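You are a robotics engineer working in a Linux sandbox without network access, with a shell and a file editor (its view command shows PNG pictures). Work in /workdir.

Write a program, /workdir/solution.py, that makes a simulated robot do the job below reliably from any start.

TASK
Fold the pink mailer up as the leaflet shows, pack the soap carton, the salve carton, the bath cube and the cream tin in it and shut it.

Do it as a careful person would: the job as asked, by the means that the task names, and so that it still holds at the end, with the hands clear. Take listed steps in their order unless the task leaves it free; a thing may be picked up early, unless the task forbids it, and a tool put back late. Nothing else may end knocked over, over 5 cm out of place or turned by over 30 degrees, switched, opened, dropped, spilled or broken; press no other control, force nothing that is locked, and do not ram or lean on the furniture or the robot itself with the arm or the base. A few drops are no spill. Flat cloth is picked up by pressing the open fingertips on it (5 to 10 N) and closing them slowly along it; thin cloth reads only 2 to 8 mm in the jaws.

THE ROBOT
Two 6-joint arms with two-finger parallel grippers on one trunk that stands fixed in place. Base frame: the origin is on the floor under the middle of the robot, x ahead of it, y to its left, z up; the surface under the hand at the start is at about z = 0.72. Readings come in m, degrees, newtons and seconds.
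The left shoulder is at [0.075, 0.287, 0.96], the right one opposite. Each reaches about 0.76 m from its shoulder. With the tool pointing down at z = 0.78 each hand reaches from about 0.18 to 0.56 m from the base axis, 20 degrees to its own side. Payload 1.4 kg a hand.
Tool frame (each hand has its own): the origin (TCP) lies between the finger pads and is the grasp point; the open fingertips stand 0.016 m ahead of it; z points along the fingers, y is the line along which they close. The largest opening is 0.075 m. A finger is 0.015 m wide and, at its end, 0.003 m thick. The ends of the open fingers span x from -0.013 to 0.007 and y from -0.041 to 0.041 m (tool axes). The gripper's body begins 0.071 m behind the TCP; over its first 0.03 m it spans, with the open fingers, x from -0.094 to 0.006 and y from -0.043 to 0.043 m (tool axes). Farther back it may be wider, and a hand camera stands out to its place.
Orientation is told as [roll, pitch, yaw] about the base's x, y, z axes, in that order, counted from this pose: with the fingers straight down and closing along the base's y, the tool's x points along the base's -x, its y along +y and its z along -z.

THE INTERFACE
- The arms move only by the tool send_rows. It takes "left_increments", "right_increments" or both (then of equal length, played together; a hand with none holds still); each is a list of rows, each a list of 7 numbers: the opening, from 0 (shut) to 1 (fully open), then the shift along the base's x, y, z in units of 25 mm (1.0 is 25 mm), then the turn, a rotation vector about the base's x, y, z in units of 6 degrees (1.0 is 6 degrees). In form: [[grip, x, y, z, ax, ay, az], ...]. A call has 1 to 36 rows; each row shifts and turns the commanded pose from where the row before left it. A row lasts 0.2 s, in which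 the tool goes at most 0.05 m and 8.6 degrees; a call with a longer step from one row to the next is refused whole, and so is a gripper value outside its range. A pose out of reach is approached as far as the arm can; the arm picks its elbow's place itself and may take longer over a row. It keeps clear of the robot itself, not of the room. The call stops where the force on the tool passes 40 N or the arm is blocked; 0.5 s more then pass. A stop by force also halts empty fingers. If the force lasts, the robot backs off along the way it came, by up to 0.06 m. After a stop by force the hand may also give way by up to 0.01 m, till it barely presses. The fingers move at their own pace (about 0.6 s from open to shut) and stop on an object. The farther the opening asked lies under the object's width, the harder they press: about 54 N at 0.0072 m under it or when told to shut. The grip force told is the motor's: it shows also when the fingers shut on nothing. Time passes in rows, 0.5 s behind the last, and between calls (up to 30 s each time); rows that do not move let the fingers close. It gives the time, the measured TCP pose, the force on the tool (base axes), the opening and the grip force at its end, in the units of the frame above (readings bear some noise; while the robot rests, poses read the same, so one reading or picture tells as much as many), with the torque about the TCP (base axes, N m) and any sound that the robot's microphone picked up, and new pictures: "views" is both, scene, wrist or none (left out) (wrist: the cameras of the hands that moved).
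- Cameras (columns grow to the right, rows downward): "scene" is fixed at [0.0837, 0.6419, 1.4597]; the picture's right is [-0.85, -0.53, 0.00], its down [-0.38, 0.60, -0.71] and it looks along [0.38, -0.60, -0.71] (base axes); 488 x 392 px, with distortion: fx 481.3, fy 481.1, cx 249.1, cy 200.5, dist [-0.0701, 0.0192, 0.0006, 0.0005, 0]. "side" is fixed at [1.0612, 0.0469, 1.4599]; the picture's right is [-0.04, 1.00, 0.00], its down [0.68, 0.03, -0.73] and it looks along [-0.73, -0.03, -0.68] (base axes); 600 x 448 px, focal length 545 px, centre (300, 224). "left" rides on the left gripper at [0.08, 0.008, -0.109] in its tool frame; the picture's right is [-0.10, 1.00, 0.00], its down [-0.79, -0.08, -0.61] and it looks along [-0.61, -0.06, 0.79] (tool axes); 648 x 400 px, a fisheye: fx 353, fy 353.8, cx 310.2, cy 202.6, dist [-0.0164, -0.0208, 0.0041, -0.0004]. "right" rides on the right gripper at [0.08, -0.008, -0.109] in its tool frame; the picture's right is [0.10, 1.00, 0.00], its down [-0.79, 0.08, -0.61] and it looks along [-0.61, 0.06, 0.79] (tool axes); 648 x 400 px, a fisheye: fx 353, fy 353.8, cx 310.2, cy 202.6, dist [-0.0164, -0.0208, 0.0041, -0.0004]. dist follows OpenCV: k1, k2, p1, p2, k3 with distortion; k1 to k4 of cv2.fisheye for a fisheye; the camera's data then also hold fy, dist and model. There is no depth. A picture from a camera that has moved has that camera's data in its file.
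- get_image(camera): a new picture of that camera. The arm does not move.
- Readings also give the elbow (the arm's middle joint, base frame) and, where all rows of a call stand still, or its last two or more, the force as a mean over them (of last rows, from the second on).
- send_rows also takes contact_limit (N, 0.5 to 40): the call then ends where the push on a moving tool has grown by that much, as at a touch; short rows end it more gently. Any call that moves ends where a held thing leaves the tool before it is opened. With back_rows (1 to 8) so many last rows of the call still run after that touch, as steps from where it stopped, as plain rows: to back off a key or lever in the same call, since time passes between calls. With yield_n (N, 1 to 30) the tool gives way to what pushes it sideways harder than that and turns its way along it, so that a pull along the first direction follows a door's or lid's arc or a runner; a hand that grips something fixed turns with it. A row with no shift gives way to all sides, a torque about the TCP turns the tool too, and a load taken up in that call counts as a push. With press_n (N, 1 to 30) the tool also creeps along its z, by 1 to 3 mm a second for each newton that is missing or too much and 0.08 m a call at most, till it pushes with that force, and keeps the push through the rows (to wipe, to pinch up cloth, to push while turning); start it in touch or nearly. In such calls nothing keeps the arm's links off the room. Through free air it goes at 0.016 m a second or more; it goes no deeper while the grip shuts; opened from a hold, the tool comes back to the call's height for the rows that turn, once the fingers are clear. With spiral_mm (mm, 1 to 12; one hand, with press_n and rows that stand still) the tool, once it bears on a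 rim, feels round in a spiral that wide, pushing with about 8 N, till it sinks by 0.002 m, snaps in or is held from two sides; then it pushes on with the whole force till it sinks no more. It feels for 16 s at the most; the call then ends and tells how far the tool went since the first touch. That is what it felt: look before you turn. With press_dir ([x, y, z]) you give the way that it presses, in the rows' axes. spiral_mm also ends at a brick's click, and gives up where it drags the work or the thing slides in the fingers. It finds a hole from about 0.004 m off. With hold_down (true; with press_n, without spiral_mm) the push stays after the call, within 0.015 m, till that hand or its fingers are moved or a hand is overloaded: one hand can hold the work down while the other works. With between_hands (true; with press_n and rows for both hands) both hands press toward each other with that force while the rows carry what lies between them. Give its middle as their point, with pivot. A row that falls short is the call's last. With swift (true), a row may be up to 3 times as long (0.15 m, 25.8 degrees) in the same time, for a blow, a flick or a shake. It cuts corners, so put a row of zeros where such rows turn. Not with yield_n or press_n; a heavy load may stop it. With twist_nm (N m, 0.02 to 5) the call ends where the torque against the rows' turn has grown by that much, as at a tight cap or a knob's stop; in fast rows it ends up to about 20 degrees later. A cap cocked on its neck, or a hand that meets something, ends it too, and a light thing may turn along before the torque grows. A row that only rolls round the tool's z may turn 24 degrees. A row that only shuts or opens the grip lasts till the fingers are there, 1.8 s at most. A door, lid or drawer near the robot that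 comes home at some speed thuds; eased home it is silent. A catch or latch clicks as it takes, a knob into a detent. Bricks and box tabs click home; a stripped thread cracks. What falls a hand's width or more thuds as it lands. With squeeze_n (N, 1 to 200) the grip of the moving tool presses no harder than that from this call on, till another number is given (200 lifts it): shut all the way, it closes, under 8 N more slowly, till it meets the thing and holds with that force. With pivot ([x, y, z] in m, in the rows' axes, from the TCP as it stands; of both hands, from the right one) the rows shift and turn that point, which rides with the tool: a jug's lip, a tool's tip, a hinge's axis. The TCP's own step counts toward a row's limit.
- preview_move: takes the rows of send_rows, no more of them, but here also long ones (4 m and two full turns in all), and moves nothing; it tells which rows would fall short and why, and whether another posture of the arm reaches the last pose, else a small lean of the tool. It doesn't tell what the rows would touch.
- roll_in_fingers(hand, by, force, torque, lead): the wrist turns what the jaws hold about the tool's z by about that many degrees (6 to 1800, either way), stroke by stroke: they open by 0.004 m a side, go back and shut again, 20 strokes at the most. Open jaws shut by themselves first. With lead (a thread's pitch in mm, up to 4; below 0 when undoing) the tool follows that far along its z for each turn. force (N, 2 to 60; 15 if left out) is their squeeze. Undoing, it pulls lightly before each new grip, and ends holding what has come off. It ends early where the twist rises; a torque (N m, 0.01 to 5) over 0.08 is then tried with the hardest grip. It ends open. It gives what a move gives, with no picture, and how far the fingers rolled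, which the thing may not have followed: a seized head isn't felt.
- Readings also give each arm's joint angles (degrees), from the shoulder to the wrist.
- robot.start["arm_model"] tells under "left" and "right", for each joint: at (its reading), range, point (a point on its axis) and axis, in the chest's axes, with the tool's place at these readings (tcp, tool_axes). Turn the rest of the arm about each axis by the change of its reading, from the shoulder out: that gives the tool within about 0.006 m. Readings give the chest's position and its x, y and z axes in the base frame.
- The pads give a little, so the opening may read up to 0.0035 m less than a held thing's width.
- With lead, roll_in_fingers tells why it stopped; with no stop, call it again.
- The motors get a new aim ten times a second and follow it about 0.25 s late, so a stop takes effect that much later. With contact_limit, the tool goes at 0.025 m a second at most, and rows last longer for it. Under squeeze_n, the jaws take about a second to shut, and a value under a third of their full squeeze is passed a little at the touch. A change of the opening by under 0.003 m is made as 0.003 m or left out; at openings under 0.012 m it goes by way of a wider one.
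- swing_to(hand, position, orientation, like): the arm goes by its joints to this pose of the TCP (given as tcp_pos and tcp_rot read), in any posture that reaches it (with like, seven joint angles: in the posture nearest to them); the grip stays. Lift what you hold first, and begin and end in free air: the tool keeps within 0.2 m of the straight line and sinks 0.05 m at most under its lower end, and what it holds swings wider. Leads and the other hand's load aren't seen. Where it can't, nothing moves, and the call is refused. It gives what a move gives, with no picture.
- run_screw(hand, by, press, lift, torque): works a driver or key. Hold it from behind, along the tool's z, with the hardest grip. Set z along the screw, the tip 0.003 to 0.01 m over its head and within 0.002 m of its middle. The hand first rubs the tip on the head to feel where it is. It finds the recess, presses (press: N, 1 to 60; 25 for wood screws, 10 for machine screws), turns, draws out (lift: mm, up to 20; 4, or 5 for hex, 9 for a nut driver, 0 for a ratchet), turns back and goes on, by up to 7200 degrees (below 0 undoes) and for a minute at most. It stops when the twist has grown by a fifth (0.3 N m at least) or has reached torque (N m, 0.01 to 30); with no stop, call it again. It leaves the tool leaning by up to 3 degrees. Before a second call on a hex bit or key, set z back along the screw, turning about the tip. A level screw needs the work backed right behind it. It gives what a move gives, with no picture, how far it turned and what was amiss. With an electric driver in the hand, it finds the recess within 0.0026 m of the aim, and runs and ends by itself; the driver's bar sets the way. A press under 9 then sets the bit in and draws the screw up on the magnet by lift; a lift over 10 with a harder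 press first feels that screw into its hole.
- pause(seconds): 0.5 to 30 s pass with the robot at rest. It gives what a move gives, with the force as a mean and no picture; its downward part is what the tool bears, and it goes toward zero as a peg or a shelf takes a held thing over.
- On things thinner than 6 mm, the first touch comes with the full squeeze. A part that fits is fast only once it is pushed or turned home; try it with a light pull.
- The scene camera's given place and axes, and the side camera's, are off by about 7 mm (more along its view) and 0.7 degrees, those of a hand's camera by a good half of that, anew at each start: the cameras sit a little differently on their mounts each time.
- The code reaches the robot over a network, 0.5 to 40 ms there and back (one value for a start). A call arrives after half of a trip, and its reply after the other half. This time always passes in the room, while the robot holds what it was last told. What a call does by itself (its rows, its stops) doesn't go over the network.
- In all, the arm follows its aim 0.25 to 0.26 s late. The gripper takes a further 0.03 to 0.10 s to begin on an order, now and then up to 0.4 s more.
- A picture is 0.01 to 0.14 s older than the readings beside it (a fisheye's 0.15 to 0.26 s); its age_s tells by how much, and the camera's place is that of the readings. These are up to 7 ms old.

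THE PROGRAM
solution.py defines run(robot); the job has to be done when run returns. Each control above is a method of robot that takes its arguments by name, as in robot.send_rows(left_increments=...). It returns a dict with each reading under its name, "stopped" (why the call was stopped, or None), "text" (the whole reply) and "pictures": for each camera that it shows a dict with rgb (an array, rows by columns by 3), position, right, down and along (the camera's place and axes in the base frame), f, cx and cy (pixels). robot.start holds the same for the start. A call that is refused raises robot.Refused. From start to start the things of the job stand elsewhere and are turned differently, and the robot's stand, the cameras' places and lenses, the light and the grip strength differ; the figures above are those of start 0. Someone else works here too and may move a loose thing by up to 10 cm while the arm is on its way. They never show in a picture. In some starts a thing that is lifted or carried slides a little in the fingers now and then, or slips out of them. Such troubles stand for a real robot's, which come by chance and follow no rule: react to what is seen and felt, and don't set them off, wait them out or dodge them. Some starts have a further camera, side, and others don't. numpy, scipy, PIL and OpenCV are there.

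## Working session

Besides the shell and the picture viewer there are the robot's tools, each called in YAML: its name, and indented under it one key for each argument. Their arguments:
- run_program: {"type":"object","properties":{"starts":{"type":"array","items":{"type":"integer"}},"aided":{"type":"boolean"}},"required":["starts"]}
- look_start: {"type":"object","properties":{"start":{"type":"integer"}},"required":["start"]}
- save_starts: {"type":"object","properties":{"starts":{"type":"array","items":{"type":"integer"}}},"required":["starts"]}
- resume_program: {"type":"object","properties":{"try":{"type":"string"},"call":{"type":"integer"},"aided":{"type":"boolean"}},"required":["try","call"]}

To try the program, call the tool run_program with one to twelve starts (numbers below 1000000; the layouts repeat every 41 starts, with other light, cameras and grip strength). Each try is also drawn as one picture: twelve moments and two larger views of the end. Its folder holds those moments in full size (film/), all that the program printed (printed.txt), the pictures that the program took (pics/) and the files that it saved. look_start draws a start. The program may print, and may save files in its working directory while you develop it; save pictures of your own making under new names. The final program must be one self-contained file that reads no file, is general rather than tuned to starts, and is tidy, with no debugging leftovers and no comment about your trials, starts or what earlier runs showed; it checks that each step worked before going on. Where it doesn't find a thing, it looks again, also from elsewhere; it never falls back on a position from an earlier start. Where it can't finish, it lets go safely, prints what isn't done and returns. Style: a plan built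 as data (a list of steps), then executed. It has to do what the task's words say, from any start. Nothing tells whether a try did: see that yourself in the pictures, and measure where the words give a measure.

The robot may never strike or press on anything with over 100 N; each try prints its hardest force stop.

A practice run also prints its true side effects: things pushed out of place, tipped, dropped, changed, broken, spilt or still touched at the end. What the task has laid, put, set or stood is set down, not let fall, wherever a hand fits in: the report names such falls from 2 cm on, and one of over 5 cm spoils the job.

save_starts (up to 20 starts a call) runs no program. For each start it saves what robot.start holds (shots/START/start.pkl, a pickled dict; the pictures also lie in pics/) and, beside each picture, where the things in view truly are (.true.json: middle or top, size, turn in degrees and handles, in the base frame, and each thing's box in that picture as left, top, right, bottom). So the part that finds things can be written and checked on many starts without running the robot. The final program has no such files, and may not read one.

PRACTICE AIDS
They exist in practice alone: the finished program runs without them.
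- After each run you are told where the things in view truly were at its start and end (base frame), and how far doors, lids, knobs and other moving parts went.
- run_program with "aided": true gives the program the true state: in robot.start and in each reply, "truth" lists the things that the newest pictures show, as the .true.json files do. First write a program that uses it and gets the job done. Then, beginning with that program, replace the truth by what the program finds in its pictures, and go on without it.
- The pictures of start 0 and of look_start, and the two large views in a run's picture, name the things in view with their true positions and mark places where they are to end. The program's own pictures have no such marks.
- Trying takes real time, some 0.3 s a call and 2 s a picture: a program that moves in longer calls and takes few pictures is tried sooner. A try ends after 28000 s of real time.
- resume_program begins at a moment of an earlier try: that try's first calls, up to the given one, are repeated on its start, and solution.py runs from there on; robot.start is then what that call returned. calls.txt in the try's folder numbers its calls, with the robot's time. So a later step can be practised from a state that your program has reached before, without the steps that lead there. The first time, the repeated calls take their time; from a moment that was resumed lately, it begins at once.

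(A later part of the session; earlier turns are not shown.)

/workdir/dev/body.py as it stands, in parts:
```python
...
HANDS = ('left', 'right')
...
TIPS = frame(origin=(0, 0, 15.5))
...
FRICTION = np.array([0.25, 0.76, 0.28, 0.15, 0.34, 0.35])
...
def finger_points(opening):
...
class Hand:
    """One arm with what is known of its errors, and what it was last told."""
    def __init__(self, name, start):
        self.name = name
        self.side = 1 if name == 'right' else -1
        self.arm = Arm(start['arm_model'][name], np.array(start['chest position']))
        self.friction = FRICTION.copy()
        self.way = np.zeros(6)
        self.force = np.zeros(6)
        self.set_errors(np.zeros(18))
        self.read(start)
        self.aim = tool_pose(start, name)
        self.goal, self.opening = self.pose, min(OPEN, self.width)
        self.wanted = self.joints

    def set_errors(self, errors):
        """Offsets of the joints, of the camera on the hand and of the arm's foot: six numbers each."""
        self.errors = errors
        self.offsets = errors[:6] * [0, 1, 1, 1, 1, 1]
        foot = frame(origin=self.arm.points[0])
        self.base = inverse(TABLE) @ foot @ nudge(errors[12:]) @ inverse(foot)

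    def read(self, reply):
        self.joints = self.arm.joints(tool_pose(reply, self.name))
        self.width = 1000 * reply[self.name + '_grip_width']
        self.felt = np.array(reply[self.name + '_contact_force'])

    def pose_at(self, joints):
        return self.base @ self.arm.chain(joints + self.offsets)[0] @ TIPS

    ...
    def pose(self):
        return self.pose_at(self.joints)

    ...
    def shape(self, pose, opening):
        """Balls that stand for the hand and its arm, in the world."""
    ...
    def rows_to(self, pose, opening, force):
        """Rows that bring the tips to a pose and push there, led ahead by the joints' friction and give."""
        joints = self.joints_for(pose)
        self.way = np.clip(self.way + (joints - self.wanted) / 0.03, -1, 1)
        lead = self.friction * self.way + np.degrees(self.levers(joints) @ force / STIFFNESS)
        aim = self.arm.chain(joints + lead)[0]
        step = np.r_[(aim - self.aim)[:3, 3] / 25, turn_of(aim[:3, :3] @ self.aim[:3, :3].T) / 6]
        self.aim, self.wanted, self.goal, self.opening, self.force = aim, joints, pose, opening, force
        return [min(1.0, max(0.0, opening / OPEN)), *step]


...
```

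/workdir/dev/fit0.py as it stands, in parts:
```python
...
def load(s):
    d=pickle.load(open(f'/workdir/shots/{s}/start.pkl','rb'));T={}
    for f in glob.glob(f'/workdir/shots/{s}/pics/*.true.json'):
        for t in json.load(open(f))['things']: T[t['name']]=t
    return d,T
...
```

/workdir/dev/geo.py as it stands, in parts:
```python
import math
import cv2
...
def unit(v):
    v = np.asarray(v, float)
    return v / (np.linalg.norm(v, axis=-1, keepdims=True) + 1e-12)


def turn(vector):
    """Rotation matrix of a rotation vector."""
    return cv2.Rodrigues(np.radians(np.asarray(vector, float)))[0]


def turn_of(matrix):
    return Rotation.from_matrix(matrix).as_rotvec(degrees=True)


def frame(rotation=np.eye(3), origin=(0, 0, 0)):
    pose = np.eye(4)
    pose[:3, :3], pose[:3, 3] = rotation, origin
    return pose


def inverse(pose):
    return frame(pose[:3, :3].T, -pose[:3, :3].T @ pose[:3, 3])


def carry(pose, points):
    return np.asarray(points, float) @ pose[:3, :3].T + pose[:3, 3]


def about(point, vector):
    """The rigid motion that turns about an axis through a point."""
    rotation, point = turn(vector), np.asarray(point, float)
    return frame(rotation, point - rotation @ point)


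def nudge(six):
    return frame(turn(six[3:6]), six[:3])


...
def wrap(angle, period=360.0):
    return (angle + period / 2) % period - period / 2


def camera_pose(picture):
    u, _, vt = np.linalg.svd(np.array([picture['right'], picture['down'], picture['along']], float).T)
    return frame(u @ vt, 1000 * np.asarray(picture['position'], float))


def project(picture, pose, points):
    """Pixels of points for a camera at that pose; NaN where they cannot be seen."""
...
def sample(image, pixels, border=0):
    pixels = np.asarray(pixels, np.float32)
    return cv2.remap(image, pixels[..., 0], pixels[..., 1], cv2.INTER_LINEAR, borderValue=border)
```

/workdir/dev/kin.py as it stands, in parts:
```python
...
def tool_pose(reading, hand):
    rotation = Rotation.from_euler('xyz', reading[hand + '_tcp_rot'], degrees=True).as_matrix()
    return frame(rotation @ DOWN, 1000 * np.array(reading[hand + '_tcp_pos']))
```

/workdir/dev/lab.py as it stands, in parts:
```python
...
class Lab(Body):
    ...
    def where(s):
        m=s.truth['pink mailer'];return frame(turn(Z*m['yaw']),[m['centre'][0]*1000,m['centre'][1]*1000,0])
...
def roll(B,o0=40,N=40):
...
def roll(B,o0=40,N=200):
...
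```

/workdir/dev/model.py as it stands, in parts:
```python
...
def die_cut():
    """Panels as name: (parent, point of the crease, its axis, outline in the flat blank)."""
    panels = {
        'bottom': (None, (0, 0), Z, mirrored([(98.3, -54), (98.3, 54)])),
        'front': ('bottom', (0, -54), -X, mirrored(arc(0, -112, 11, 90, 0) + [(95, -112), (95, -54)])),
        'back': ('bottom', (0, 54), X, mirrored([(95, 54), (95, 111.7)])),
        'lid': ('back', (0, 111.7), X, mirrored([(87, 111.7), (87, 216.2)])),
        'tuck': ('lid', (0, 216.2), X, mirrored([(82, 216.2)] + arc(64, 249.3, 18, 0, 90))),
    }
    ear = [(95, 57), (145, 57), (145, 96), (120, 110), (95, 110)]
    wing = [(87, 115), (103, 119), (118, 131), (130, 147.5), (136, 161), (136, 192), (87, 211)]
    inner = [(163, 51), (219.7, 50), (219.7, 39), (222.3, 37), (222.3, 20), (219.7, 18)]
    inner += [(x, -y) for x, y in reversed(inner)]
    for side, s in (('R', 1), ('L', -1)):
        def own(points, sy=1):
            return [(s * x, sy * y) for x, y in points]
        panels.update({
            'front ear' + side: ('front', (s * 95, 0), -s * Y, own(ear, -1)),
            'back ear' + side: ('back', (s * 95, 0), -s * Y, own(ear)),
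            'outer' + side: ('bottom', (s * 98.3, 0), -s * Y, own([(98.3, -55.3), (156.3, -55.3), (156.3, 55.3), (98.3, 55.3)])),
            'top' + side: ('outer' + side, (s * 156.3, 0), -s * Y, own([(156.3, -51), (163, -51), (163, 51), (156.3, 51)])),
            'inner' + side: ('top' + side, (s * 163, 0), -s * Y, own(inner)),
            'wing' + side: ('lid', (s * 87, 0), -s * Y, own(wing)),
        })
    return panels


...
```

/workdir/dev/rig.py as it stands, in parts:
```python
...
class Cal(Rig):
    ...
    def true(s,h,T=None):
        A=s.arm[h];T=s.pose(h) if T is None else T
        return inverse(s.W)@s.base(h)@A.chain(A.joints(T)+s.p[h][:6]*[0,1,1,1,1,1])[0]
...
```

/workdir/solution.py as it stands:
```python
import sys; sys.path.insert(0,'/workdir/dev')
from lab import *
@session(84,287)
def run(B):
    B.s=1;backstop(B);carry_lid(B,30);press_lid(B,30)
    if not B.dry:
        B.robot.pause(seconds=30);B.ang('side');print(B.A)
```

View /tmp/a.png

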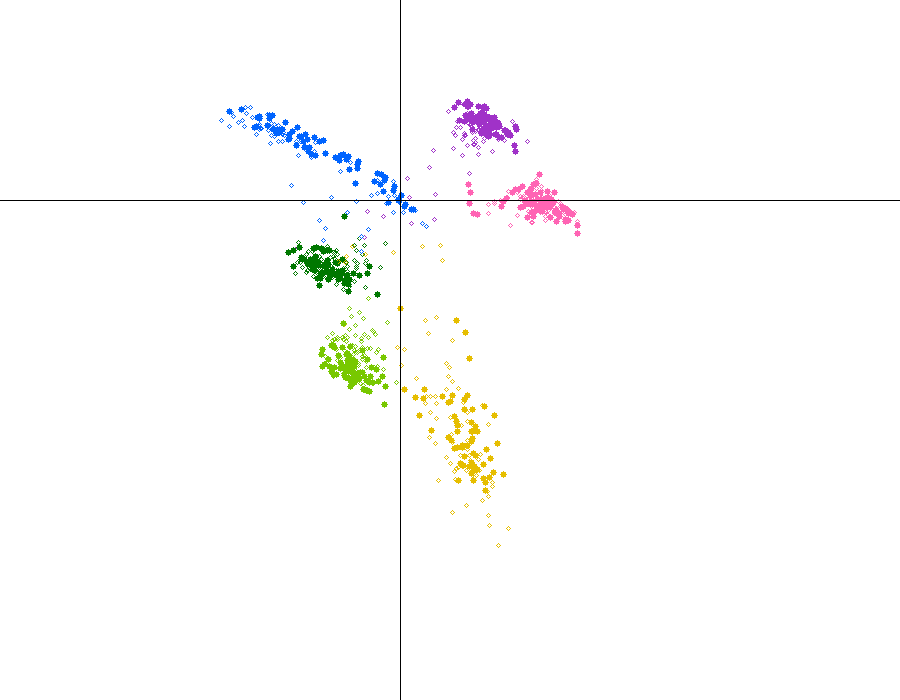

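View /tmp/b.png

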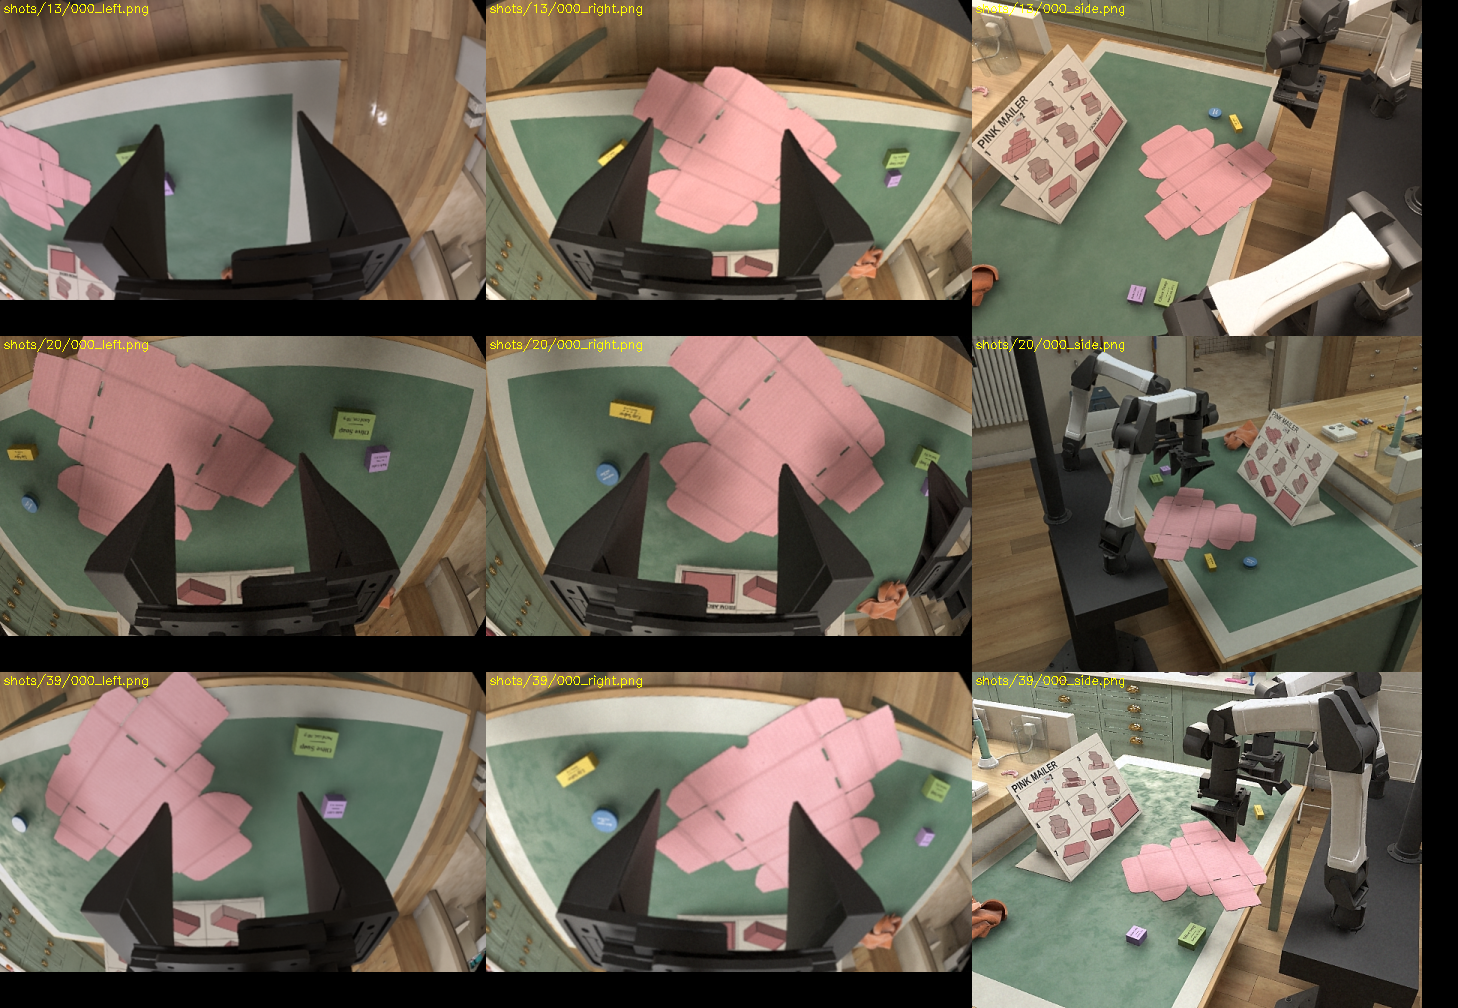

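```bash
cd /workdir; cat runs/004_start37/solution.py; cat runs/085_start37/calls.txt | tail -12; python3 - <<'E'
import sys,pickle;sys.path.insert(0,'dev')
import lab
L=pickle.load(open('runs/085_start37/log.pkl','rb'))
print(len(L),[k for k in L[-1]]);print(L[-1]['text'][:600]);print([ (t['name'],t.get('now')) for t in L[-1]['truth']])
print(sum(len(r.get('pictures',{})) for r in L))
E
```

```text
import sys; sys.path.insert(0,'/workdir/dev')
from rig import *
def run(robot):
    R=Rig(robot);rng=np.random.default_rng(1);M=R.M()
    for h,o,sg in (('left','right',1),('right','left',-1)):
        R.move(**{o:[frame(ori(),[280,-sg*330,980])]})
        k=0
        while k<22:
            T=frame(ori(rng.uniform(-110,60)*sg,rng.uniform(-30,25),rng.uniform(-30,30)),M[:3,3]+[rng.uniform(-120,120),sg*rng.uniform(-60,160),rng.uniform(50,170)])
            if min(R.arm[h].margin(blend(R.cmd[h],T,t)) for t in np.linspace(.1,1,10))<3: continue
            C=T@inverse(tool_pose(robot.start,h))@camera_pose(robot.start['pictures'][h])
            q=project(robot.start['pictures'][h],C,carry(M,RIM))
            vis=(q[:,0]>0)&(q[:,0]<648)&(q[:,1]>0)&(q[:,1]<250)
            if vis.mean()<.6 or np.ptp(RIM[vis,0])<330: continue
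            R.move(**{h:[T]},views='wrist',hold=1);k+=1
            R.log[-1]['cmd']=T
    R.save()
300 599.1 s send_rows
301 599.2 s get_image
302 600.5 s send_rows
303 600.6 s get_image
304 601.7 s send_rows
305 601.8 s get_image
306 603.1 s send_rows
307 603.2 s get_image
308 606.2 s send_rows
309 606.2 s get_image
310 636.7 s pause
311 636.8 s get_image
311 ['stopped', 'text', 'taken', 'truth', 'pictures', 'hands', 'M', 'A']
taken
[('pink mailer', None), ('soap carton', None), ('pink mailer inside', None), ('salve carton', None), ('bath cube', None), ('cream tin', None), ('pink mailer back wall', 91.2), ('pink mailer lid', 91.3), ('pink mailer front wall', 89.2), ('pink mailer tuck flap', 88.2), ('pink mailer left lid wing', 103.2), ('pink mailer right wall top', 91.8), ('pink mailer left inner wall', 91.8), ('pink mailer right lid wing', 103.2), ('pink mailer left wall top', 87.5), ('pink mailer left outer wall', 89.5)]
87
```

```bash
cd /workdir/dev; mkdir -p old; cp model.py body.py geo.py kin.py old/; cat > things.py <<'E'
from geo import *

# ---------------------------------------------------------------- the things
# The mailer's frame: the origin is on the table under the middle of the bottom,
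# x points to its right side, y to its back, z up.

CARD = 2.7


def mirrored(half):
    return half + [(-x, y) for x, y in reversed(half) if x]


def arc(x, y, radius, begin, end, count=5):
    return [(x + radius * math.cos(a), y + radius * math.sin(a)) for a in np.radians(np.linspace(begin, end, count))]


def die_cut():
    """Panels as name: (parent, point of the crease, its axis, outline in the flat blank)."""
    panels = {
        'bottom': (None, (0, 0), Z, mirrored([(98.3, -54), (98.3, 54)])),
        'front': ('bottom', (0, -54), -X, mirrored(arc(0, -112, 11, 90, 0) + [(95, -112), (95, -54)])),
        'back': ('bottom', (0, 54), X, mirrored([(95, 54), (95, 111.7)])),
        'lid': ('back', (0, 111.7), X, mirrored([(87, 111.7), (87, 216.2)])),
        'tuck': ('lid', (0, 216.2), X, mirrored([(82, 216.2)] + arc(64, 249.3, 18, 0, 90))),
    }
    ear = [(95, 57), (145, 57), (145, 96), (120, 110), (95, 110)]
    wing = [(87, 115), (103, 119), (118, 131), (130, 147.5), (136, 161), (136, 192), (87, 211)]
    inner = [(163, 51), (219.7, 50), (219.7, 39), (222.3, 37), (222.3, 20), (219.7, 18)]
    inner += [(x, -y) for x, y in reversed(inner)]
    for side, s in (('right ', 1), ('left ', -1)):
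        def own(points, sy=1):
            return [(s * x, sy * y) for x, y in points]
        panels.update({
            side + 'front ear': ('front', (s * 95, 0), -s * Y, own(ear, -1)),
            side + 'back ear': ('back', (s * 95, 0), -s * Y, own(ear)),
            side + 'outer': ('bottom', (s * 98.3, 0), -s * Y,
                             own([(98.3, -55.3), (156.3, -55.3), (156.3, 55.3), (98.3, 55.3)])),
            side + 'top': (side + 'outer', (s * 156.3, 0), -s * Y, own([(156.3, -51), (163, -51), (163, 51), (156.3, 51)])),
            side + 'inner': (side + 'top', (s * 163, 0), -s * Y, own(inner)),
            side + 'wing': ('lid', (s * 87, 0), -s * Y, own(wing)),
        })
    return panels


def round_about(outline, step):
    """Evenly spaced points along an outline, and its direction at each."""
    corners, points, along = np.array(outline, float), [], []
    for a, b in zip(corners, np.roll(corners, -1, 0)):
        count = max(1, round(np.linalg.norm(b - a) / step))
        points += [a + (b - a) * index / count for index in range(count)]
        along += [(b - a) / count] * count
    return np.array(points), np.array(along)


def lifted(points, height):
    return np.c_[points, np.full(len(points), height)]


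class Form:
    """Hinged slabs of one thickness, with points on their rims, round their faces and all over them."""

    def __init__(self, parts, thickness):
        self.parts, self.thickness = parts, thickness
        rims, self.faces, clouds = [], [], []
        for index, (_, _, _, outline) in enumerate(parts.values()):
            ring, along = round_about(outline, 5.0)
            for height in (0, thickness):
                rims.append(np.c_[lifted(ring + along / 2, height), lifted(unit(along), 0),
                                  lifted(np.full(len(ring), thickness - 2 * height), index)])
            layers = np.linspace(0, thickness, 3 + int(thickness / 2))
            self.faces += [(index, lifted(round_about(outline, 12.0)[0], height)) for height in layers]
            rims += [np.array([[*corner, height, *Z, 0, index]]) for corner in outline for height in layers[2:-2:2]]
            contour = np.array(outline, np.float32)
            inner = [(x, y) for x in np.arange(ring[:, 0].min() + 3, ring[:, 0].max(), 7.0)
                     for y in np.arange(ring[:, 1].min() + 3, ring[:, 1].max(), 7.0)
                     if cv2.pointPolygonTest(contour, (x, y), False) > 0]
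            clouds.append(lifted(lifted(np.r_[inner, ring], thickness - CARD / 2), index))
        rims, clouds = np.concatenate(rims), np.concatenate(clouds)
        self.rim, self.along, self.across, self.rim_part = rims[:, :3], rims[:, 3:6], rims[:, 6], rims[:, 7].astype(int)
        self.cloud, self.cloud_part = clouds[:, :3], clouds[:, 3].astype(int)
        self.loops = np.concatenate([loop for _, loop in self.faces])
        self.loop_part = np.concatenate([[index] * len(loop) for index, loop in self.faces])
        self.loop_ends = np.cumsum([len(loop) for _, loop in self.faces])[:-1]
        self.creases = list(parts)[1:]
        self.carries = np.array([[crease in self.line(name) for crease in self.creases] for name in parts], bool)

    def line(self, name):
        """A part and all that it hangs on."""
        return [name] + self.line(self.parts[name][0]) if name else []

    def poses(self, angles):
        """The motion of each part out of the flat form."""
        poses = {}
        for name, (parent, point, axis, _) in self.parts.items():
            poses[name] = poses[parent] @ about((*point, CARD / 2), axis * angles.get(name, 0)) if parent else np.eye(4)
        return poses


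BLANK = Form(die_cut(), CARD)


def solid(length, width, height):
    """A block, or with no width a round tin."""
    outline = mirrored([(length / 2, -width / 2), (length / 2, width / 2)]) if width else arc(0, 0, length / 2, 15, 360, 24)
    return Form({'body': (None, (0, 0), Z, outline)}, height)


def on_table(x, y, yaw, z=0.0):
    return frame(turn(Z * yaw), (x, y, z))


def yaw_of(pose):
    return math.degrees(math.atan2(pose[1, 0], pose[0, 0]))


class Thing:
    """Where a thing is thought to be, and how far its creases are bent."""

    def __init__(self, name, form, pose, angles=None):
        self.name, self.form, self.pose = name, form, pose
        self.angles = dict.fromkeys(form.creases, 0.0) | (angles or {})

    def changed(self, pose=None, angles=None):
        return Thing(self.name, self.form, self.pose if pose is None else pose, self.angles | (angles or {}))

    @functools.cached_property
    def part_poses(self):
        return self.pose @ np.array(list(self.form.poses(self.angles).values()))

    def place(self, points, parts):
        poses = self.part_poses[parts]
        return np.einsum('nij,nj->ni', poses[:, :3, :3], points) + poses[:, :3, 3]

    @functools.cached_property
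    def points(self):
        return self.place(self.form.cloud, self.form.cloud_part)
E
sed -i 's/^import math$/import functools\nimport math/' geo.py
cat > sight.py <<'E'
from things import *

# ---------------------------------------------------------------- seeing
# Colours are told by red = log(R / G), blue = log(B / G) and the brightest channel.

COLOURS = {
    'mailer': (lambda r, b, light: (r > 0.11) & (b > -0.1 - 0.15 * r) & (b < 0.1) & (light > 75), (1, -1, 0)),
    'mat': (lambda r, b, light: (r < -0.04) & (b < -0.06) & (b > -0.31) & (light > 30), None),
    'soap carton': (lambda r, b, light: (r < 0.03) & (r > -0.3) & (b < -0.33) & (light > 50), (0.6, 0.6, -1)),
    'salve carton': (lambda r, b, light: (r > 0.03) & (b < -0.3 - 0.7 * r) & (light > 80), (1, 0, -0.8)),
    'bath cube': (lambda r, b, light: (r > 0.05) & (b > 0.11) & (light > 70), (0.3, -1, 0.8)),
    'cream tin': (lambda r, b, light: (r < 0.04) & ((b > 0.04) & (light > 70) | (b > -0.05) & (light > 215)), (0, -0.4, 1)),
}
GOODS = tuple(COLOURS)[2:]


class View:
    """A picture, its camera's pose in the world and how well that is known (mm, degrees)."""

    def __init__(self, picture, pose, doubt, balls=(), hand=None):
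        self.picture, self.pose, self.doubt, self.hand = picture, pose, doubt, hand
        self.rgb = picture['rgb'].astype(np.float32)
        soft = cv2.GaussianBlur(self.rgb, (0, 0), 0.8)
        logs, light = np.log(soft + 6), soft.max(-1)
        self.masks = {name: test(logs[..., 0] - logs[..., 1], logs[..., 2] - logs[..., 1], light)
                      for name, (test, _) in COLOURS.items()}
        robot = (light < 85).astype(np.uint8)
        for *centre, radius in balls:
            far = np.linalg.norm(centre - pose[:3, 3])
            if (centre - pose[:3, 3]) @ pose[:3, 2] > 0.4 * far:
                cv2.circle(robot, self.pixels(centre).astype(int).tolist(), int(picture['f'] * (radius + 14) / far), 1, -1)
        self.robot = robot > 0

    def pixels(self, points):
        return project(self.picture, self.pose, points)

    @functools.lru_cache(maxsize=64)
    def evidence(self, name):
        """1 where a thing shows, -1 where it does not, 0 where something may hide it."""
        hidden = self.robot & ~self.masks['mat']
        for other in (GOODS if name == 'mailer' else ()):
            hidden = hidden | self.masks[other]
        return np.where(self.masks[name], 1, np.where(hidden, 0, -1)).astype(np.float32)

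    def draw(self, thing):
        mask = np.zeros(self.rgb.shape[:2], np.uint8)
        form = thing.form
        corners = np.round(16 * self.pixels(thing.place(form.loops, form.loop_part))).astype(np.int32)
        for loop in np.split(corners, form.loop_ends):
            cv2.fillPoly(mask, [loop], 255, shift=4)
        return mask

    def agreement(self, thing):
        """The areas (square mm) in the thing's outline that show it, and that show something else."""
        inside = self.evidence(thing.name)[self.draw(thing) > 0]
        scale = (np.linalg.norm(thing.pose[:3, 3] - self.pose[:3, 3]) / self.picture['f']) ** 2
        return scale * np.array([np.count_nonzero(inside > 0), np.count_nonzero(inside < 0)])

    def match_edges(self, thing, reach):
        """The rim points on the thing's outline, its normals there, and the pixels where the picture has that edge."""
        form = thing.form
        rim = thing.place(form.rim, form.rim_part)
        spots = self.pixels(rim)
        along = unit(self.pixels(thing.place(form.rim + form.along, form.rim_part)) - spots)
        normals = np.c_[along[:, 1], -along[:, 0]]
        ahead, behind, far_ahead, far_behind = sample(
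            self.draw(thing), spots + np.array([1.5, -1.5, 4, -4])[:, None, None] * normals, 128)
        normals[ahead > behind] *= -1
        twins = self.pixels(thing.place(form.rim + np.outer(form.across, Z), form.rim_part))
        keep = np.flatnonzero((np.minimum(ahead, behind) < 60) & (np.maximum(ahead, behind) > 200)
                              & (np.minimum(far_ahead, far_behind) < 30) & (((twins - spots) * normals).sum(1) <= 0))
        if not len(keep):
            return keep, rim[keep], normals[keep], spots[keep]
        steps = np.arange(-reach - 3, reach + 3.1, 0.5)
        line = spots[keep, None] + steps[:, None] * normals[keep, None]
        signal = sample(self.rgb @ np.array(COLOURS[thing.name][1], np.float32), line)
        shows = sample(self.evidence(thing.name), line)
        drop = np.where((shows[:, :-12] > 0.5) & (shows[:, 12:] < -0.5), signal[:, 4:-8] - signal[:, 8:-4], 0)
        steps, rows = steps[6:-6], np.arange(len(keep))
        best = (np.minimum(drop, 0.2 * drop + 24) / (1 + (steps / reach) ** 2)).argmax(1)
        window = np.clip(best[:, None] + np.arange(-3, 4), 0, len(steps) - 1)
        weights = np.maximum(drop[rows[:, None], window] - 0.5 * drop[rows, best][:, None], 0) + 1e-9
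        found = spots[keep] + ((weights * steps[window]).sum(1) / weights.sum(1))[:, None] * normals[keep]
        strong = drop[rows, best] > 10
        return keep[strong], rim[keep[strong]], normals[keep[strong]], found[strong]

    def equations(self, thing, reach):
        """How far the outline is off at each edge point, and how that changes with the thing and with the camera."""
        index, points, normals, found = self.match_edges(thing, reach)
        spots, form = self.pixels(points), thing.form
        slope = np.stack([((self.pixels(points + 0.1 * axis) - spots) * normals).sum(1) / 0.1 for axis in (X, Y, Z)], 1)

        def turning(centre):
            return np.radians(np.cross(points - centre, slope))

        columns = [slope[:, 0], slope[:, 1], turning(thing.pose[:3, 3])[:, 2]]
        for number, crease in enumerate(form.creases):
            (_, point, axis, _), pose = form.parts[crease], thing.part_poses[number + 1]
            columns.append(turning(carry(pose, (*point, CARD / 2))) @ pose[:3, :3] @ axis
                           * form.carries[form.rim_part[index], number])
        misses = ((found - spots) * normals).sum(1)
        weights = 0.7 / np.sqrt(1 + (5 * misses / reach) ** 2) / max(1.0, reach / 8)
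        return (weights[:, None] * np.stack(columns, 1), -weights[:, None] * np.c_[slope, turning(self.pose[:3, 3])],
                weights * misses)


def shifted(pose, six):
    """A pose moved along and turned about the world's axes, round its own origin."""
    return frame(turn(six[3:]) @ pose[:3, :3], pose[:3, 3] + six[:3])


def fit(thing, views, doubt, reaches):
    """Fits a thing's outline to the pictures, within the doubts on its x, y, yaw and creases and on the cameras.

    Gives the thing, each camera's correction, and the inverse covariance of all that.
    """
    count = len(doubt)
    prior = 1 / np.concatenate([doubt] + [np.repeat(view.doubt, 3) for view in views]) ** 2
    change, poses, now = np.zeros(len(prior)), [view.pose for view in views], thing
    for reach in reaches:
        normal, pull = np.diag(prior), -prior * change
        for number, view in enumerate(views):
            own = np.r_[:count, count + 6 * number:count + 6 * number + 6]
            view.pose = shifted(poses[number], change[own[count:]])
            by_thing, by_camera, misses = view.equations(now, reach)
            view.pose = poses[number]
            slopes = np.c_[by_thing, by_camera]
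            normal[np.ix_(own, own)] += slopes.T @ slopes
            pull[own] += slopes.T @ misses
        change += np.linalg.solve(normal, pull)
        now = thing.changed(shifted(thing.pose, np.r_[change[:2], 0, 0, 0, change[2]]),
                            {name: thing.angles[name] + by for name, by in zip(thing.form.creases, change[3:count])})
    return now, change[count:].reshape(-1, 6), normal


def agreement(thing, views):
    return sum(view.agreement(thing) for view in views)


def merit(thing, views):
    return agreement(thing, views) @ [1, -1] / len(views)


CELL = 5.0
GROUND = np.stack(np.meshgrid(np.arange(100, 900, CELL), np.arange(-650, 650, CELL), indexing='ij'), -1)


def from_above(views, image, height):
    """Each view's image laid out on the level plane at that height."""
    plane = np.dstack([GROUND, np.full(GROUND.shape[:2], height)])
    return np.array([sample(image(view), view.pixels(plane)) for view in views])


def search(thing, views, yaws, allowed=1.0):
    """The thing at the place on the table where the pictures show most of it."""
    local = carry(inverse(thing.pose), thing.points)
    base = thing.pose[2, 3]
    levels = np.round(local[:, 2] / 20) * 20
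    layers = {level: from_above(views, lambda view: view.evidence(thing.name), base + level).sum(0)
              for level in np.unique(levels)}
    half, best = int(np.hypot(*local[:, :2].T).max() / CELL) + 1, []
    for yaw in yaws:
        cells = np.round(carry(on_table(0, 0, yaw), local)[:, :2] / CELL).astype(int) + half
        score = 0
        for level, layer in layers.items():
            kernel = np.zeros((2 * half + 1, 2 * half + 1), np.float32)
            np.add.at(kernel, tuple(cells[levels == level].T), 1)
            score = score + cv2.filter2D(layer, -1, kernel, borderType=cv2.BORDER_CONSTANT)
        score = np.where(allowed, score, -1e9)
        best.append((score.max(), yaw, *GROUND[np.unravel_index(score.argmax(), score.shape)]))
    _, yaw, x, y = max(best)
    return thing.changed(on_table(x, y, yaw, base))
E
cat > vt.py <<'E'
# vision test helpers
from sight import *
import pickle,glob,json,time
np.set_printoptions(precision=1,suppress=True,linewidth=190)
TABLE=frame(origin=(0,0,720))
def load(s):
    d=pickle.load(open(f'/workdir/shots/{s}/start.pkl','rb'));T={}
    for f in glob.glob(f'/workdir/shots/{s}/pics/*.true.json'):
        for t in json.load(open(f))['things']: T[t['name']]=t
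    return d,T
def tpose(t): return on_table(t['centre'][0]*1000,t['centre'][1]*1000,t['yaw'])
def diff(a,b): return np.r_[(a-b)[:2,3],wrap(yaw_of(a)-yaw_of(b))]
def overlay(v,things,c=None,ev=None):
    im=v.picture['rgb'][...,::-1].copy();p=v.pose
    if ev: im=np.dstack([(v.evidence(ev)*100+128).astype(np.uint8)]*3)
    if c is not None: v.pose=shifted(p,c)
    for t in things:
        cs=cv2.findContours(v.draw(t),cv2.RETR_LIST,cv2.CHAIN_APPROX_NONE)[0];cv2.drawContours(im,cs,-1,(255,255,0) if not ev else (0,0,255),1)
    v.pose=p;return im
E
cat > /tmp/t.py <<'E'
from vt import *
for s in range(40):
    d,T=load(s);M=tpose(T['pink mailer']);t0=time.time()
    V=[View(p,inverse(TABLE)@camera_pose(p),(30,5) if c in('left','right') else (7,.7)) for c,p in d['pictures'].items() if c!='side']
    m=search(Thing('mailer',BLANK,np.eye(4)),V,range(-180,180,5));t1=time.time()
    m2,c,H=fit(m,V,[30,30,10]+[.01]*16,(40,30,20,12,8,5,4,4))
    for v,x in zip(V,c): v.pose=shifted(v.pose,x)
    print(s,diff(m.pose,M),diff(m2.pose,M),[round(float(a[1]/a.sum()),2) for a in (v.agreement(m2) for v in V)],round(t1-t0,1),round(time.time()-t1,1))
E
python3 - < /tmp/t.py
```

```text
0 [ 3.  6. -2.] [ 0.3  0.8 -0.5] [0.01, 0.01, 0.03] 0.4 0.1
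1 [-1. -3.  1.] [-3.2  4.4 -0. ] [0.01, 0.01, 0.01] 0.4 0.1
2 [ 9.  0. -2.] [4.1 1.  0.7] [0.01, 0.01, 0.01] 0.4 0.1
3 [-9. -7.  0.] [ 7.   3.  -0.5] [0.22, 0.02, 0.01] 0.3 0.1
4 [ 0.  7. -1.] [-2.1  6.6 -0.1] [0.01, 0.01, 0.01] 0.3 0.1
5 [ 0. -2.  0.] [  1.7 -11.9  -0.2] [0.02, 0.01, 0.01] 0.4 0.1
6 [ 5. 14.  3.] [  5.7 -12.1   0. ] [0.01, 0.01, 0.01] 0.3 0.1
7 [ 11. -15.  -1.] [ 1.7 -1.2 -0.4] [0.02, 0.02, 0.01] 0.4 0.1
8 [-14.   7.  -2.] [ 1.4  8.4 -0.5] [0.01, 0.01, 0.02] 0.3 0.1
9 [ 9. -5.  6.] [-7.2  0.4  0.1] [0.01, 0.01, 0.01] 0.5 0.1
10 [-1. -7.  2.] [ 0.7 -2.3  0.4] [0.26, 0.02, 0.01] 0.5 0.1
11 [ 3. -4.  1.] [-2.9 -2.9  0.6] [0.03, 0.01, 0.02] 0.5 0.1
12 [ 3.  0. -1.] [ 0.9  4.1 -0.4] [0.02, 0.02, 0.04] 0.5 0.2
13 [-8.  2.  0.] [-6.1 -2.1  0.1] [0.02, 0.01, 0.01] 0.5 0.1
14 [ 6. -2.  2.] [1.8 4.3 0.5] [0.03, 0.01, 0.01] 0.5 0.1
15 [-1.  9.  1.] [ 2.6  2.  -0.6] [0.01, 0.01, 0.01] 0.4 0.1
16 [ 1.  4. -1.] [-0.7 -2.9  0.4] [0.13, 0.01, 0.01] 0.4 0.1
17 [-8. -9.  1.] [ -6.6 -10.3  -0.3] [0.0, 0.01, 0.01] 0.4 0.1
18 [ 8.  0. -1.] [3.9 2.8 0.8] [0.03, 0.01, 0.01] 0.4 0.1
19 [-10.  11.   0.] [-10.9   6.7  -0. ] [0.02, 0.01, 0.01] 0.4 0.1
20 [10. 13. -1.] [11.9 11.   0.1] [0.01, 0.01, 0.01] 0.4 0.1
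21 [-10.  24.   2.] [-8.  20.1  0.6] [0.01, 0.01, 0.02] 0.4 0.1
22 [ 4.  2. -1.] [ 6.  -1.   0.4] [0.01, 0.01, 0.01] 0.4 0.1
23 [ -8. -10.  -3.] [-5.2 -7.  -0.2] [0.01, 0.0, 0.01] 0.4 0.1
24 [-7. 15.  1.] [  2.1 -12.1   0.3] [0.01, 0.01, 0.01] 0.4 0.1
25 [ 18. -13.   3.] [10.6 -9.8  0.8] [0.01, 0.01, 0.01] 0.4 0.1
26 [10. -6. -2.] [-0.   4.7 -0.8] [0.01, 0.01, 0.01] 0.4 0.1
27 [-11.   2.   1.] [-2.8 -4.1 -0.1] [0.01, 0.01, 0.01] 0.4 0.1
28 [2. 1. 3.] [ 6.2 -1.7 -0. ] [0.01, 0.01, 0.0] 0.4 0.1
29 [-9.  1. -2.] [-3.3  1.  -0.2] [0.02, 0.01, 0.01] 0.4 0.1
30 [ 2. -8.  1.] [-2.3 10.2  0.3] [0.02, 0.02, 0.01] 0.4 0.1
31 [6. 3. 0.] [  7.  -12.3  -0.1] [0.06, 0.01, 0.01] 0.4 0.1
32 [-8. 16. -2.] [-6.2  2.7 -0.4] [0.03, 0.01, 0.02] 0.3 0.1
33 [-9.  6.  1.] [-4.9  8.7  0.2] [0.1, 0.01, 0.01] 0.3 0.1
34 [-7. -4.  2.] [-7.5 -6.3 -0. ] [0.0, 0.0, 0.01] 0.3 0.1
35 [ 6. 10.  1.] [-0.5  0.5  0.7] [0.03, 0.02, 0.01] 0.3 0.1
36 [  7. -23.   4.] [  3.9 -10.5   0.6] [0.01, 0.01, 0.01] 0.3 0.1
37 [-6. -7.  0.] [ 0.4 -5.7  0.7] [0.01, 0.01, 0.01] 0.3 0.1
38 [  4. -14.   3.] [  5.  -22.4   0.9] [0.03, 0.01, 0.02] 0.3 0.1
39 [-4. -6.  0.] [ -0.3 -12.5  -1. ] [0.02, 0.01, 0.01] 0.3 0.1
```

```bash
cd /workdir/dev; python3 - <<'E'
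import re
s=open('sight.py').read()
s=s.replace('''        """How far the outline is off at each edge point, and how that changes with the thing and with the camera."""
''','''        """How far the outline is off at each edge point, and how that changes with the thing and with the camera."""
        reach = max(3, round(reach / self.grain(thing)))
''')
s=s.replace('''        scale = (np.linalg.norm(thing.pose[:3, 3] - self.pose[:3, 3]) / self.picture['f']) ** 2
        return scale * np.array''','''        return self.grain(thing) ** 2 * np.array''')
s=s.replace('''    def draw(self, thing):''','''    def grain(self, thing):
        """A pixel's size at the thing."""
        return np.linalg.norm(thing.pose[:3, 3] - self.pose[:3, 3]) / self.picture['f']

    def draw(self, thing):''')
open('sight.py','w').write(s)
s=open('body.py').read()
s=s.replace("import functools\n","")
s=s.replace('''        self.friction = FRICTION.copy()
''','''        self.mount = inverse(tool_pose(start, name) @ TIPS) @ camera_pose(start['pictures'][name])
''').replace("self.friction * self.way","FRICTION * self.way")
s=s.replace('''        self.base = inverse(TABLE) @ foot @ nudge(errors[12:]) @ inverse(foot)
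''','''        self.base = self.foot = inverse(TABLE) @ foot @ nudge(errors[12:]) @ inverse(foot)
        self.camera = self.mount @ nudge(errors[6:12])
''')
open('body.py','w').write(s)
E
cat > calib.py <<'E'
from sight import *
from body import *
from scipy.optimize import least_squares

# ---------------------------------------------------------------- calibration

ERROR_DOUBTS = np.repeat([3.0, 3.0, 3.0, 0.5, 6.0, 1.5], 3)
POSTURE_DOUBTS = np.repeat([0.9, 0.25], 3)
WIDE, NARROW = (40, 30, 20, 12, 8, 5, 4, 3), (12, 8, 5, 4, 3)


def locate_camera(view, blank):
    """The camera's pose as the flat blank tells it, and the covariance of that; None if the blank does not fit."""
    _, (correction,), normal = fit(blank, [view], np.full(3 + len(BLANK.creases), 1e-3), WIDE)
    found = copy.copy(view)
    found.pose = shifted(view.pose, correction)
    right, wrong = found.agreement(blank)
    if right < 15000 or wrong > 0.05 * right or len(found.match_edges(blank, 3)[0]) < 70:
        return None
    return found.pose, np.linalg.inv(normal[-6:, -6:])


def calibrate(hands, sightings):
    """Sets the hands' errors from (hand or None, joints or given pose, located pose, covariance) of each picture.

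    Gives the motion that brings the blank and the located cameras to their true places, and the typical miss.
    """
    weights = [np.linalg.cholesky(np.linalg.inv(covariance + np.diag(POSTURE_DOUBTS ** 2 * (1 if hand else 25)))).T
               for hand, _, _, covariance in sightings]

    def misses(numbers):
        for hand, errors in zip(hands, numbers[3:].reshape(2, -1)):
            hand.set_errors(errors)
        motion, found = on_table(*numbers[:3]), []
        for (hand, reading, located, _), weight in zip(sightings, weights):
            told, seen = hand.pose_at(reading) @ hand.camera if hand else reading, motion @ located
            found.append(weight @ np.r_[(told - seen)[:3, 3], turn_of(told[:3, :3] @ seen[:3, :3].T)])
        found = np.array(found)
        return np.r_[(found / (1 + (found ** 2).sum(1, keepdims=True) / 30) ** 0.25).ravel(),
                     numbers[3:] / np.tile(ERROR_DOUBTS, 2)]

    numbers = least_squares(misses, np.r_[0, 0, 0, hands[0].errors, hands[1].errors], max_nfev=12, x_scale=1.0).x
    return on_table(*numbers[:3]), np.median(np.abs(misses(numbers)[:6 * len(sightings)]))
E
sed -i 's/^import functools$/import copy\nimport functools/' geo.py
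cat > /tmp/t.py <<'E'
from vt import *
from calib import *
old=pickle.load(open('cal.pkl','rb'));ims=[]
for st in ('36','37'):
    L=pickle.load(open(f'../runs/004_start{st}/log.pkl','rb'));M=tpose([t for t in L[0]['truth'] if t['name']=='pink mailer'][0])
    H={n:Hand(n,L[0]) for n in HANDS};t0=time.time()
    def view(r,c):
        p=r['pictures'][c]
        if c in H: H[c].read(r);return View(p,H[c].pose@H[c].camera,(30,5),hand=H[c])
        return View(p,inverse(TABLE)@camera_pose(p),(7,.7))
    V=[view(L[0],c) for c in ('left','right','scene')]
    m=fit(search(Thing('mailer',BLANK,np.eye(4)),V,range(-180,180,5)),V,[30,30,10]+[.01]*16,WIDE)[0]
    S=[];F=[]
    for r in L:
        for c in r['pictures']:
            v=view(r,c);o=locate_camera(v,m)
            if o is None: print('miss',c);continue
            (S if v.hand else F).append((v.hand,v.hand.joints if v.hand else v.pose,*o))
    print(len(S),time.time()-t0)
    for sub in (S[0::2],S[1::2],S[0::4],S):
        t0=time.time();mo,e=calibrate(list(H.values()),sub+F);print(len(sub),diff(mo@m.pose,M),round(e,2),round(time.time()-t0,1))
        for n,h in H.items():
            E=np.array([(h.pose_at(j)-mo@C@inverse(h.camera))[:3,3] for hh,j,C,_ in S if hh is h]);print('  ',n,h.errors[1:6],h.errors[6:12],h.errors[12:],'rms',np.sqrt((E**2).mean(0)))
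    for n,h in H.items():
        print('old',old[st,n]);p=L[1 if 0 else 0]['pictures'][n];im=cv2.resize(p['rgb'][130:270,160:460,::-1],None,fx=2.5,fy=2.5,interpolation=cv2.INTER_CUBIC)
        for q in project(p,h.camera,finger_points(75)): cv2.circle(im,((q-[160,130]+.5)*2.5-.5).round().astype(int).tolist(),1,(0,255,255),-1)
        ims.append(im)
cv2.imwrite('/tmp/a.png',np.vstack([np.hstack(ims[:2]),np.hstack(ims[2:])]))
E
python3 - < /tmp/t.py
```

```text
46 4.729995250701904
23 [ 0.8 -1.6  0.5] 0.36 2.8
   left [ 0.3  0.8  1.   1.5 -1.8] [-1.3  0.5 -1.7  0.2  0.3  0.4] [ 8.2 -6.7 -0.2  0.3 -0.6 -0.2] rms [0.7 1.  1.1]
   right [ 0.9 -0.3 -0.7  0.4 -1.5] [-0.1  1.8  2.3 -0.1 -0.2 -0.2] [-0.2 -5.  -0.5  0.  -0.6  0.7] rms [1.  1.1 0.6]
23 [ 0.7 -2.3  0.5] 0.43 2.2
   left [ 0.7  0.6  1.   1.7 -1.9] [-1.4 -0.2 -0.2  0.3  0.2  0.4] [ 7.2 -6.5  1.2  0.1 -0.8 -0.3] rms [0.8 1.1 1.1]
   right [ 0.8  0.3 -1.1  0.5 -1.6] [-0.1  1.4  2.3 -0.1 -0.1 -0.1] [ 1.1 -3.4  1.4  0.1 -0.6  0.5] rms [0.9 1.  0.6]
12 [ 1.4 -1.7  0.5] 0.34 1.2
   left [ 0.4  0.4  1.   1.2 -2. ] [-1.1  1.6 -2.   0.1  0.2  0.3] [ 6.7 -5.7 -0.9  0.7 -0.7 -0.1] rms [1.  1.4 1.2]
   right [ 0.9 -0.4 -0.7  0.4 -1.4] [ 0.1  1.8  2.4 -0.1 -0.2 -0.2] [ 0.1 -5.7 -0.1 -0.1 -0.4  0.7] rms [1.1 1.1 0.6]
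46 [ 0.6 -2.   0.5] 0.39 4.5
   left [ 0.5  0.8  0.9  1.6 -1.8] [-1.4  0.1 -1.2  0.2  0.3  0.4] [ 8.1 -6.8  0.3  0.1 -0.7 -0.3] rms [0.7 1.  1.1]
   right [ 0.8  0.1 -0.9  0.4 -1.6] [-0.2  1.8  2.3 -0.1 -0.1 -0.2] [ 0.5 -3.8  0.1  0.1 -0.6  0.6] rms [0.9 1.  0.6]
old [ 0.   0.5  1.1  0.7  1.7 -1.8 -0.9  0.7 -2.6  0.1  0.3  0.3 10.8 -2.4  0.1  0.1 -0.8 -0.8]
old [ 0.   0.7  0.3 -1.1  0.5 -1.7 -0.2  1.4  2.1 -0.1 -0.2 -0.2 -2.4  1.1  1.4  0.1 -0.4  0.1]
miss right
45 4.70882511138916
23 [ 2.9 -1.3  0.7] 0.44 2.6
   left [ 0.4  0.4 -0.7  1.6  0.4] [ 3.8 -0.8 -1.6 -0.4  0.2 -0.2] [ 0.5 -5.3 -0.3 -0.  -0.6 -0. ] rms [1.  1.1 0.9]
   right [-0.2  0.7 -3.9  0.5  0.5] [-0.6  0.3 -1.1 -0.  -0.   0. ] [-8.  -3.5  4.4 -0.   0.2  0.5] rms [0.8 1.3 0.7]
22 [ 2.5 -1.3  0.7] 0.43 1.8
   left [ 0.2  0.8 -1.1  1.7  0.4] [ 3.3 -1.6 -1.4 -0.7  0.2 -0.1] [ 1.1 -4.6  1.7  0.  -0.2 -0.1] rms [0.9 1.2 0.8]
   right [-0.1  0.5 -3.7  0.3  0.6] [-0.6  0.6 -1.6  0.  -0.   0. ] [-7.9 -4.3  3.9 -0.3  0.   0.5] rms [0.8 1.2 1. ]
12 [ 2.5 -1.3  0.7] 0.38 0.7
   left [ 0.4  0.5 -0.7  1.6  0.6] [ 3.3 -1.2 -1.8 -0.3  0.1 -0.2] [ 1.8 -4.6 -1.1 -0.1 -0.9 -0.2] rms [1.  1.1 1.4]
   right [ 0.1  0.7 -4.2  0.5  0.6] [-0.7  0.5 -1.9  0.  -0.   0. ] [-8.3 -4.4  4.8 -0.   0.2  0.7] rms [1.1 1.2 0.6]
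45 [ 2.4 -1.3  0.7] 0.45 3.0
   left [ 0.1  0.8 -1.   1.7  0.5] [ 3.7 -1.3 -1.6 -0.6  0.2 -0.2] [ 1.2 -5.1  0.8  0.1 -0.3 -0.1] rms [0.9 1.1 0.8]
   right [ 0.   0.8 -4.   0.5  0.6] [-0.5  0.6 -1.5  0.  -0.   0.1] [-7.7 -3.8  4.6 -0.1  0.   0.5] rms [0.8 1.1 0.7]
old [ 0.   0.4  1.  -1.4  1.6  0.5  3.8 -0.4 -1.2 -0.6  0.2 -0.1  3.3 -0.2  2.1 -0.  -0.4 -0.9]
old [  0.    0.2   0.9  -4.2   0.5   0.7  -0.1   0.6  -1.1  -0.    0.    0.  -13.2   1.1   6.   -0.1  -0.   -0.1]
```

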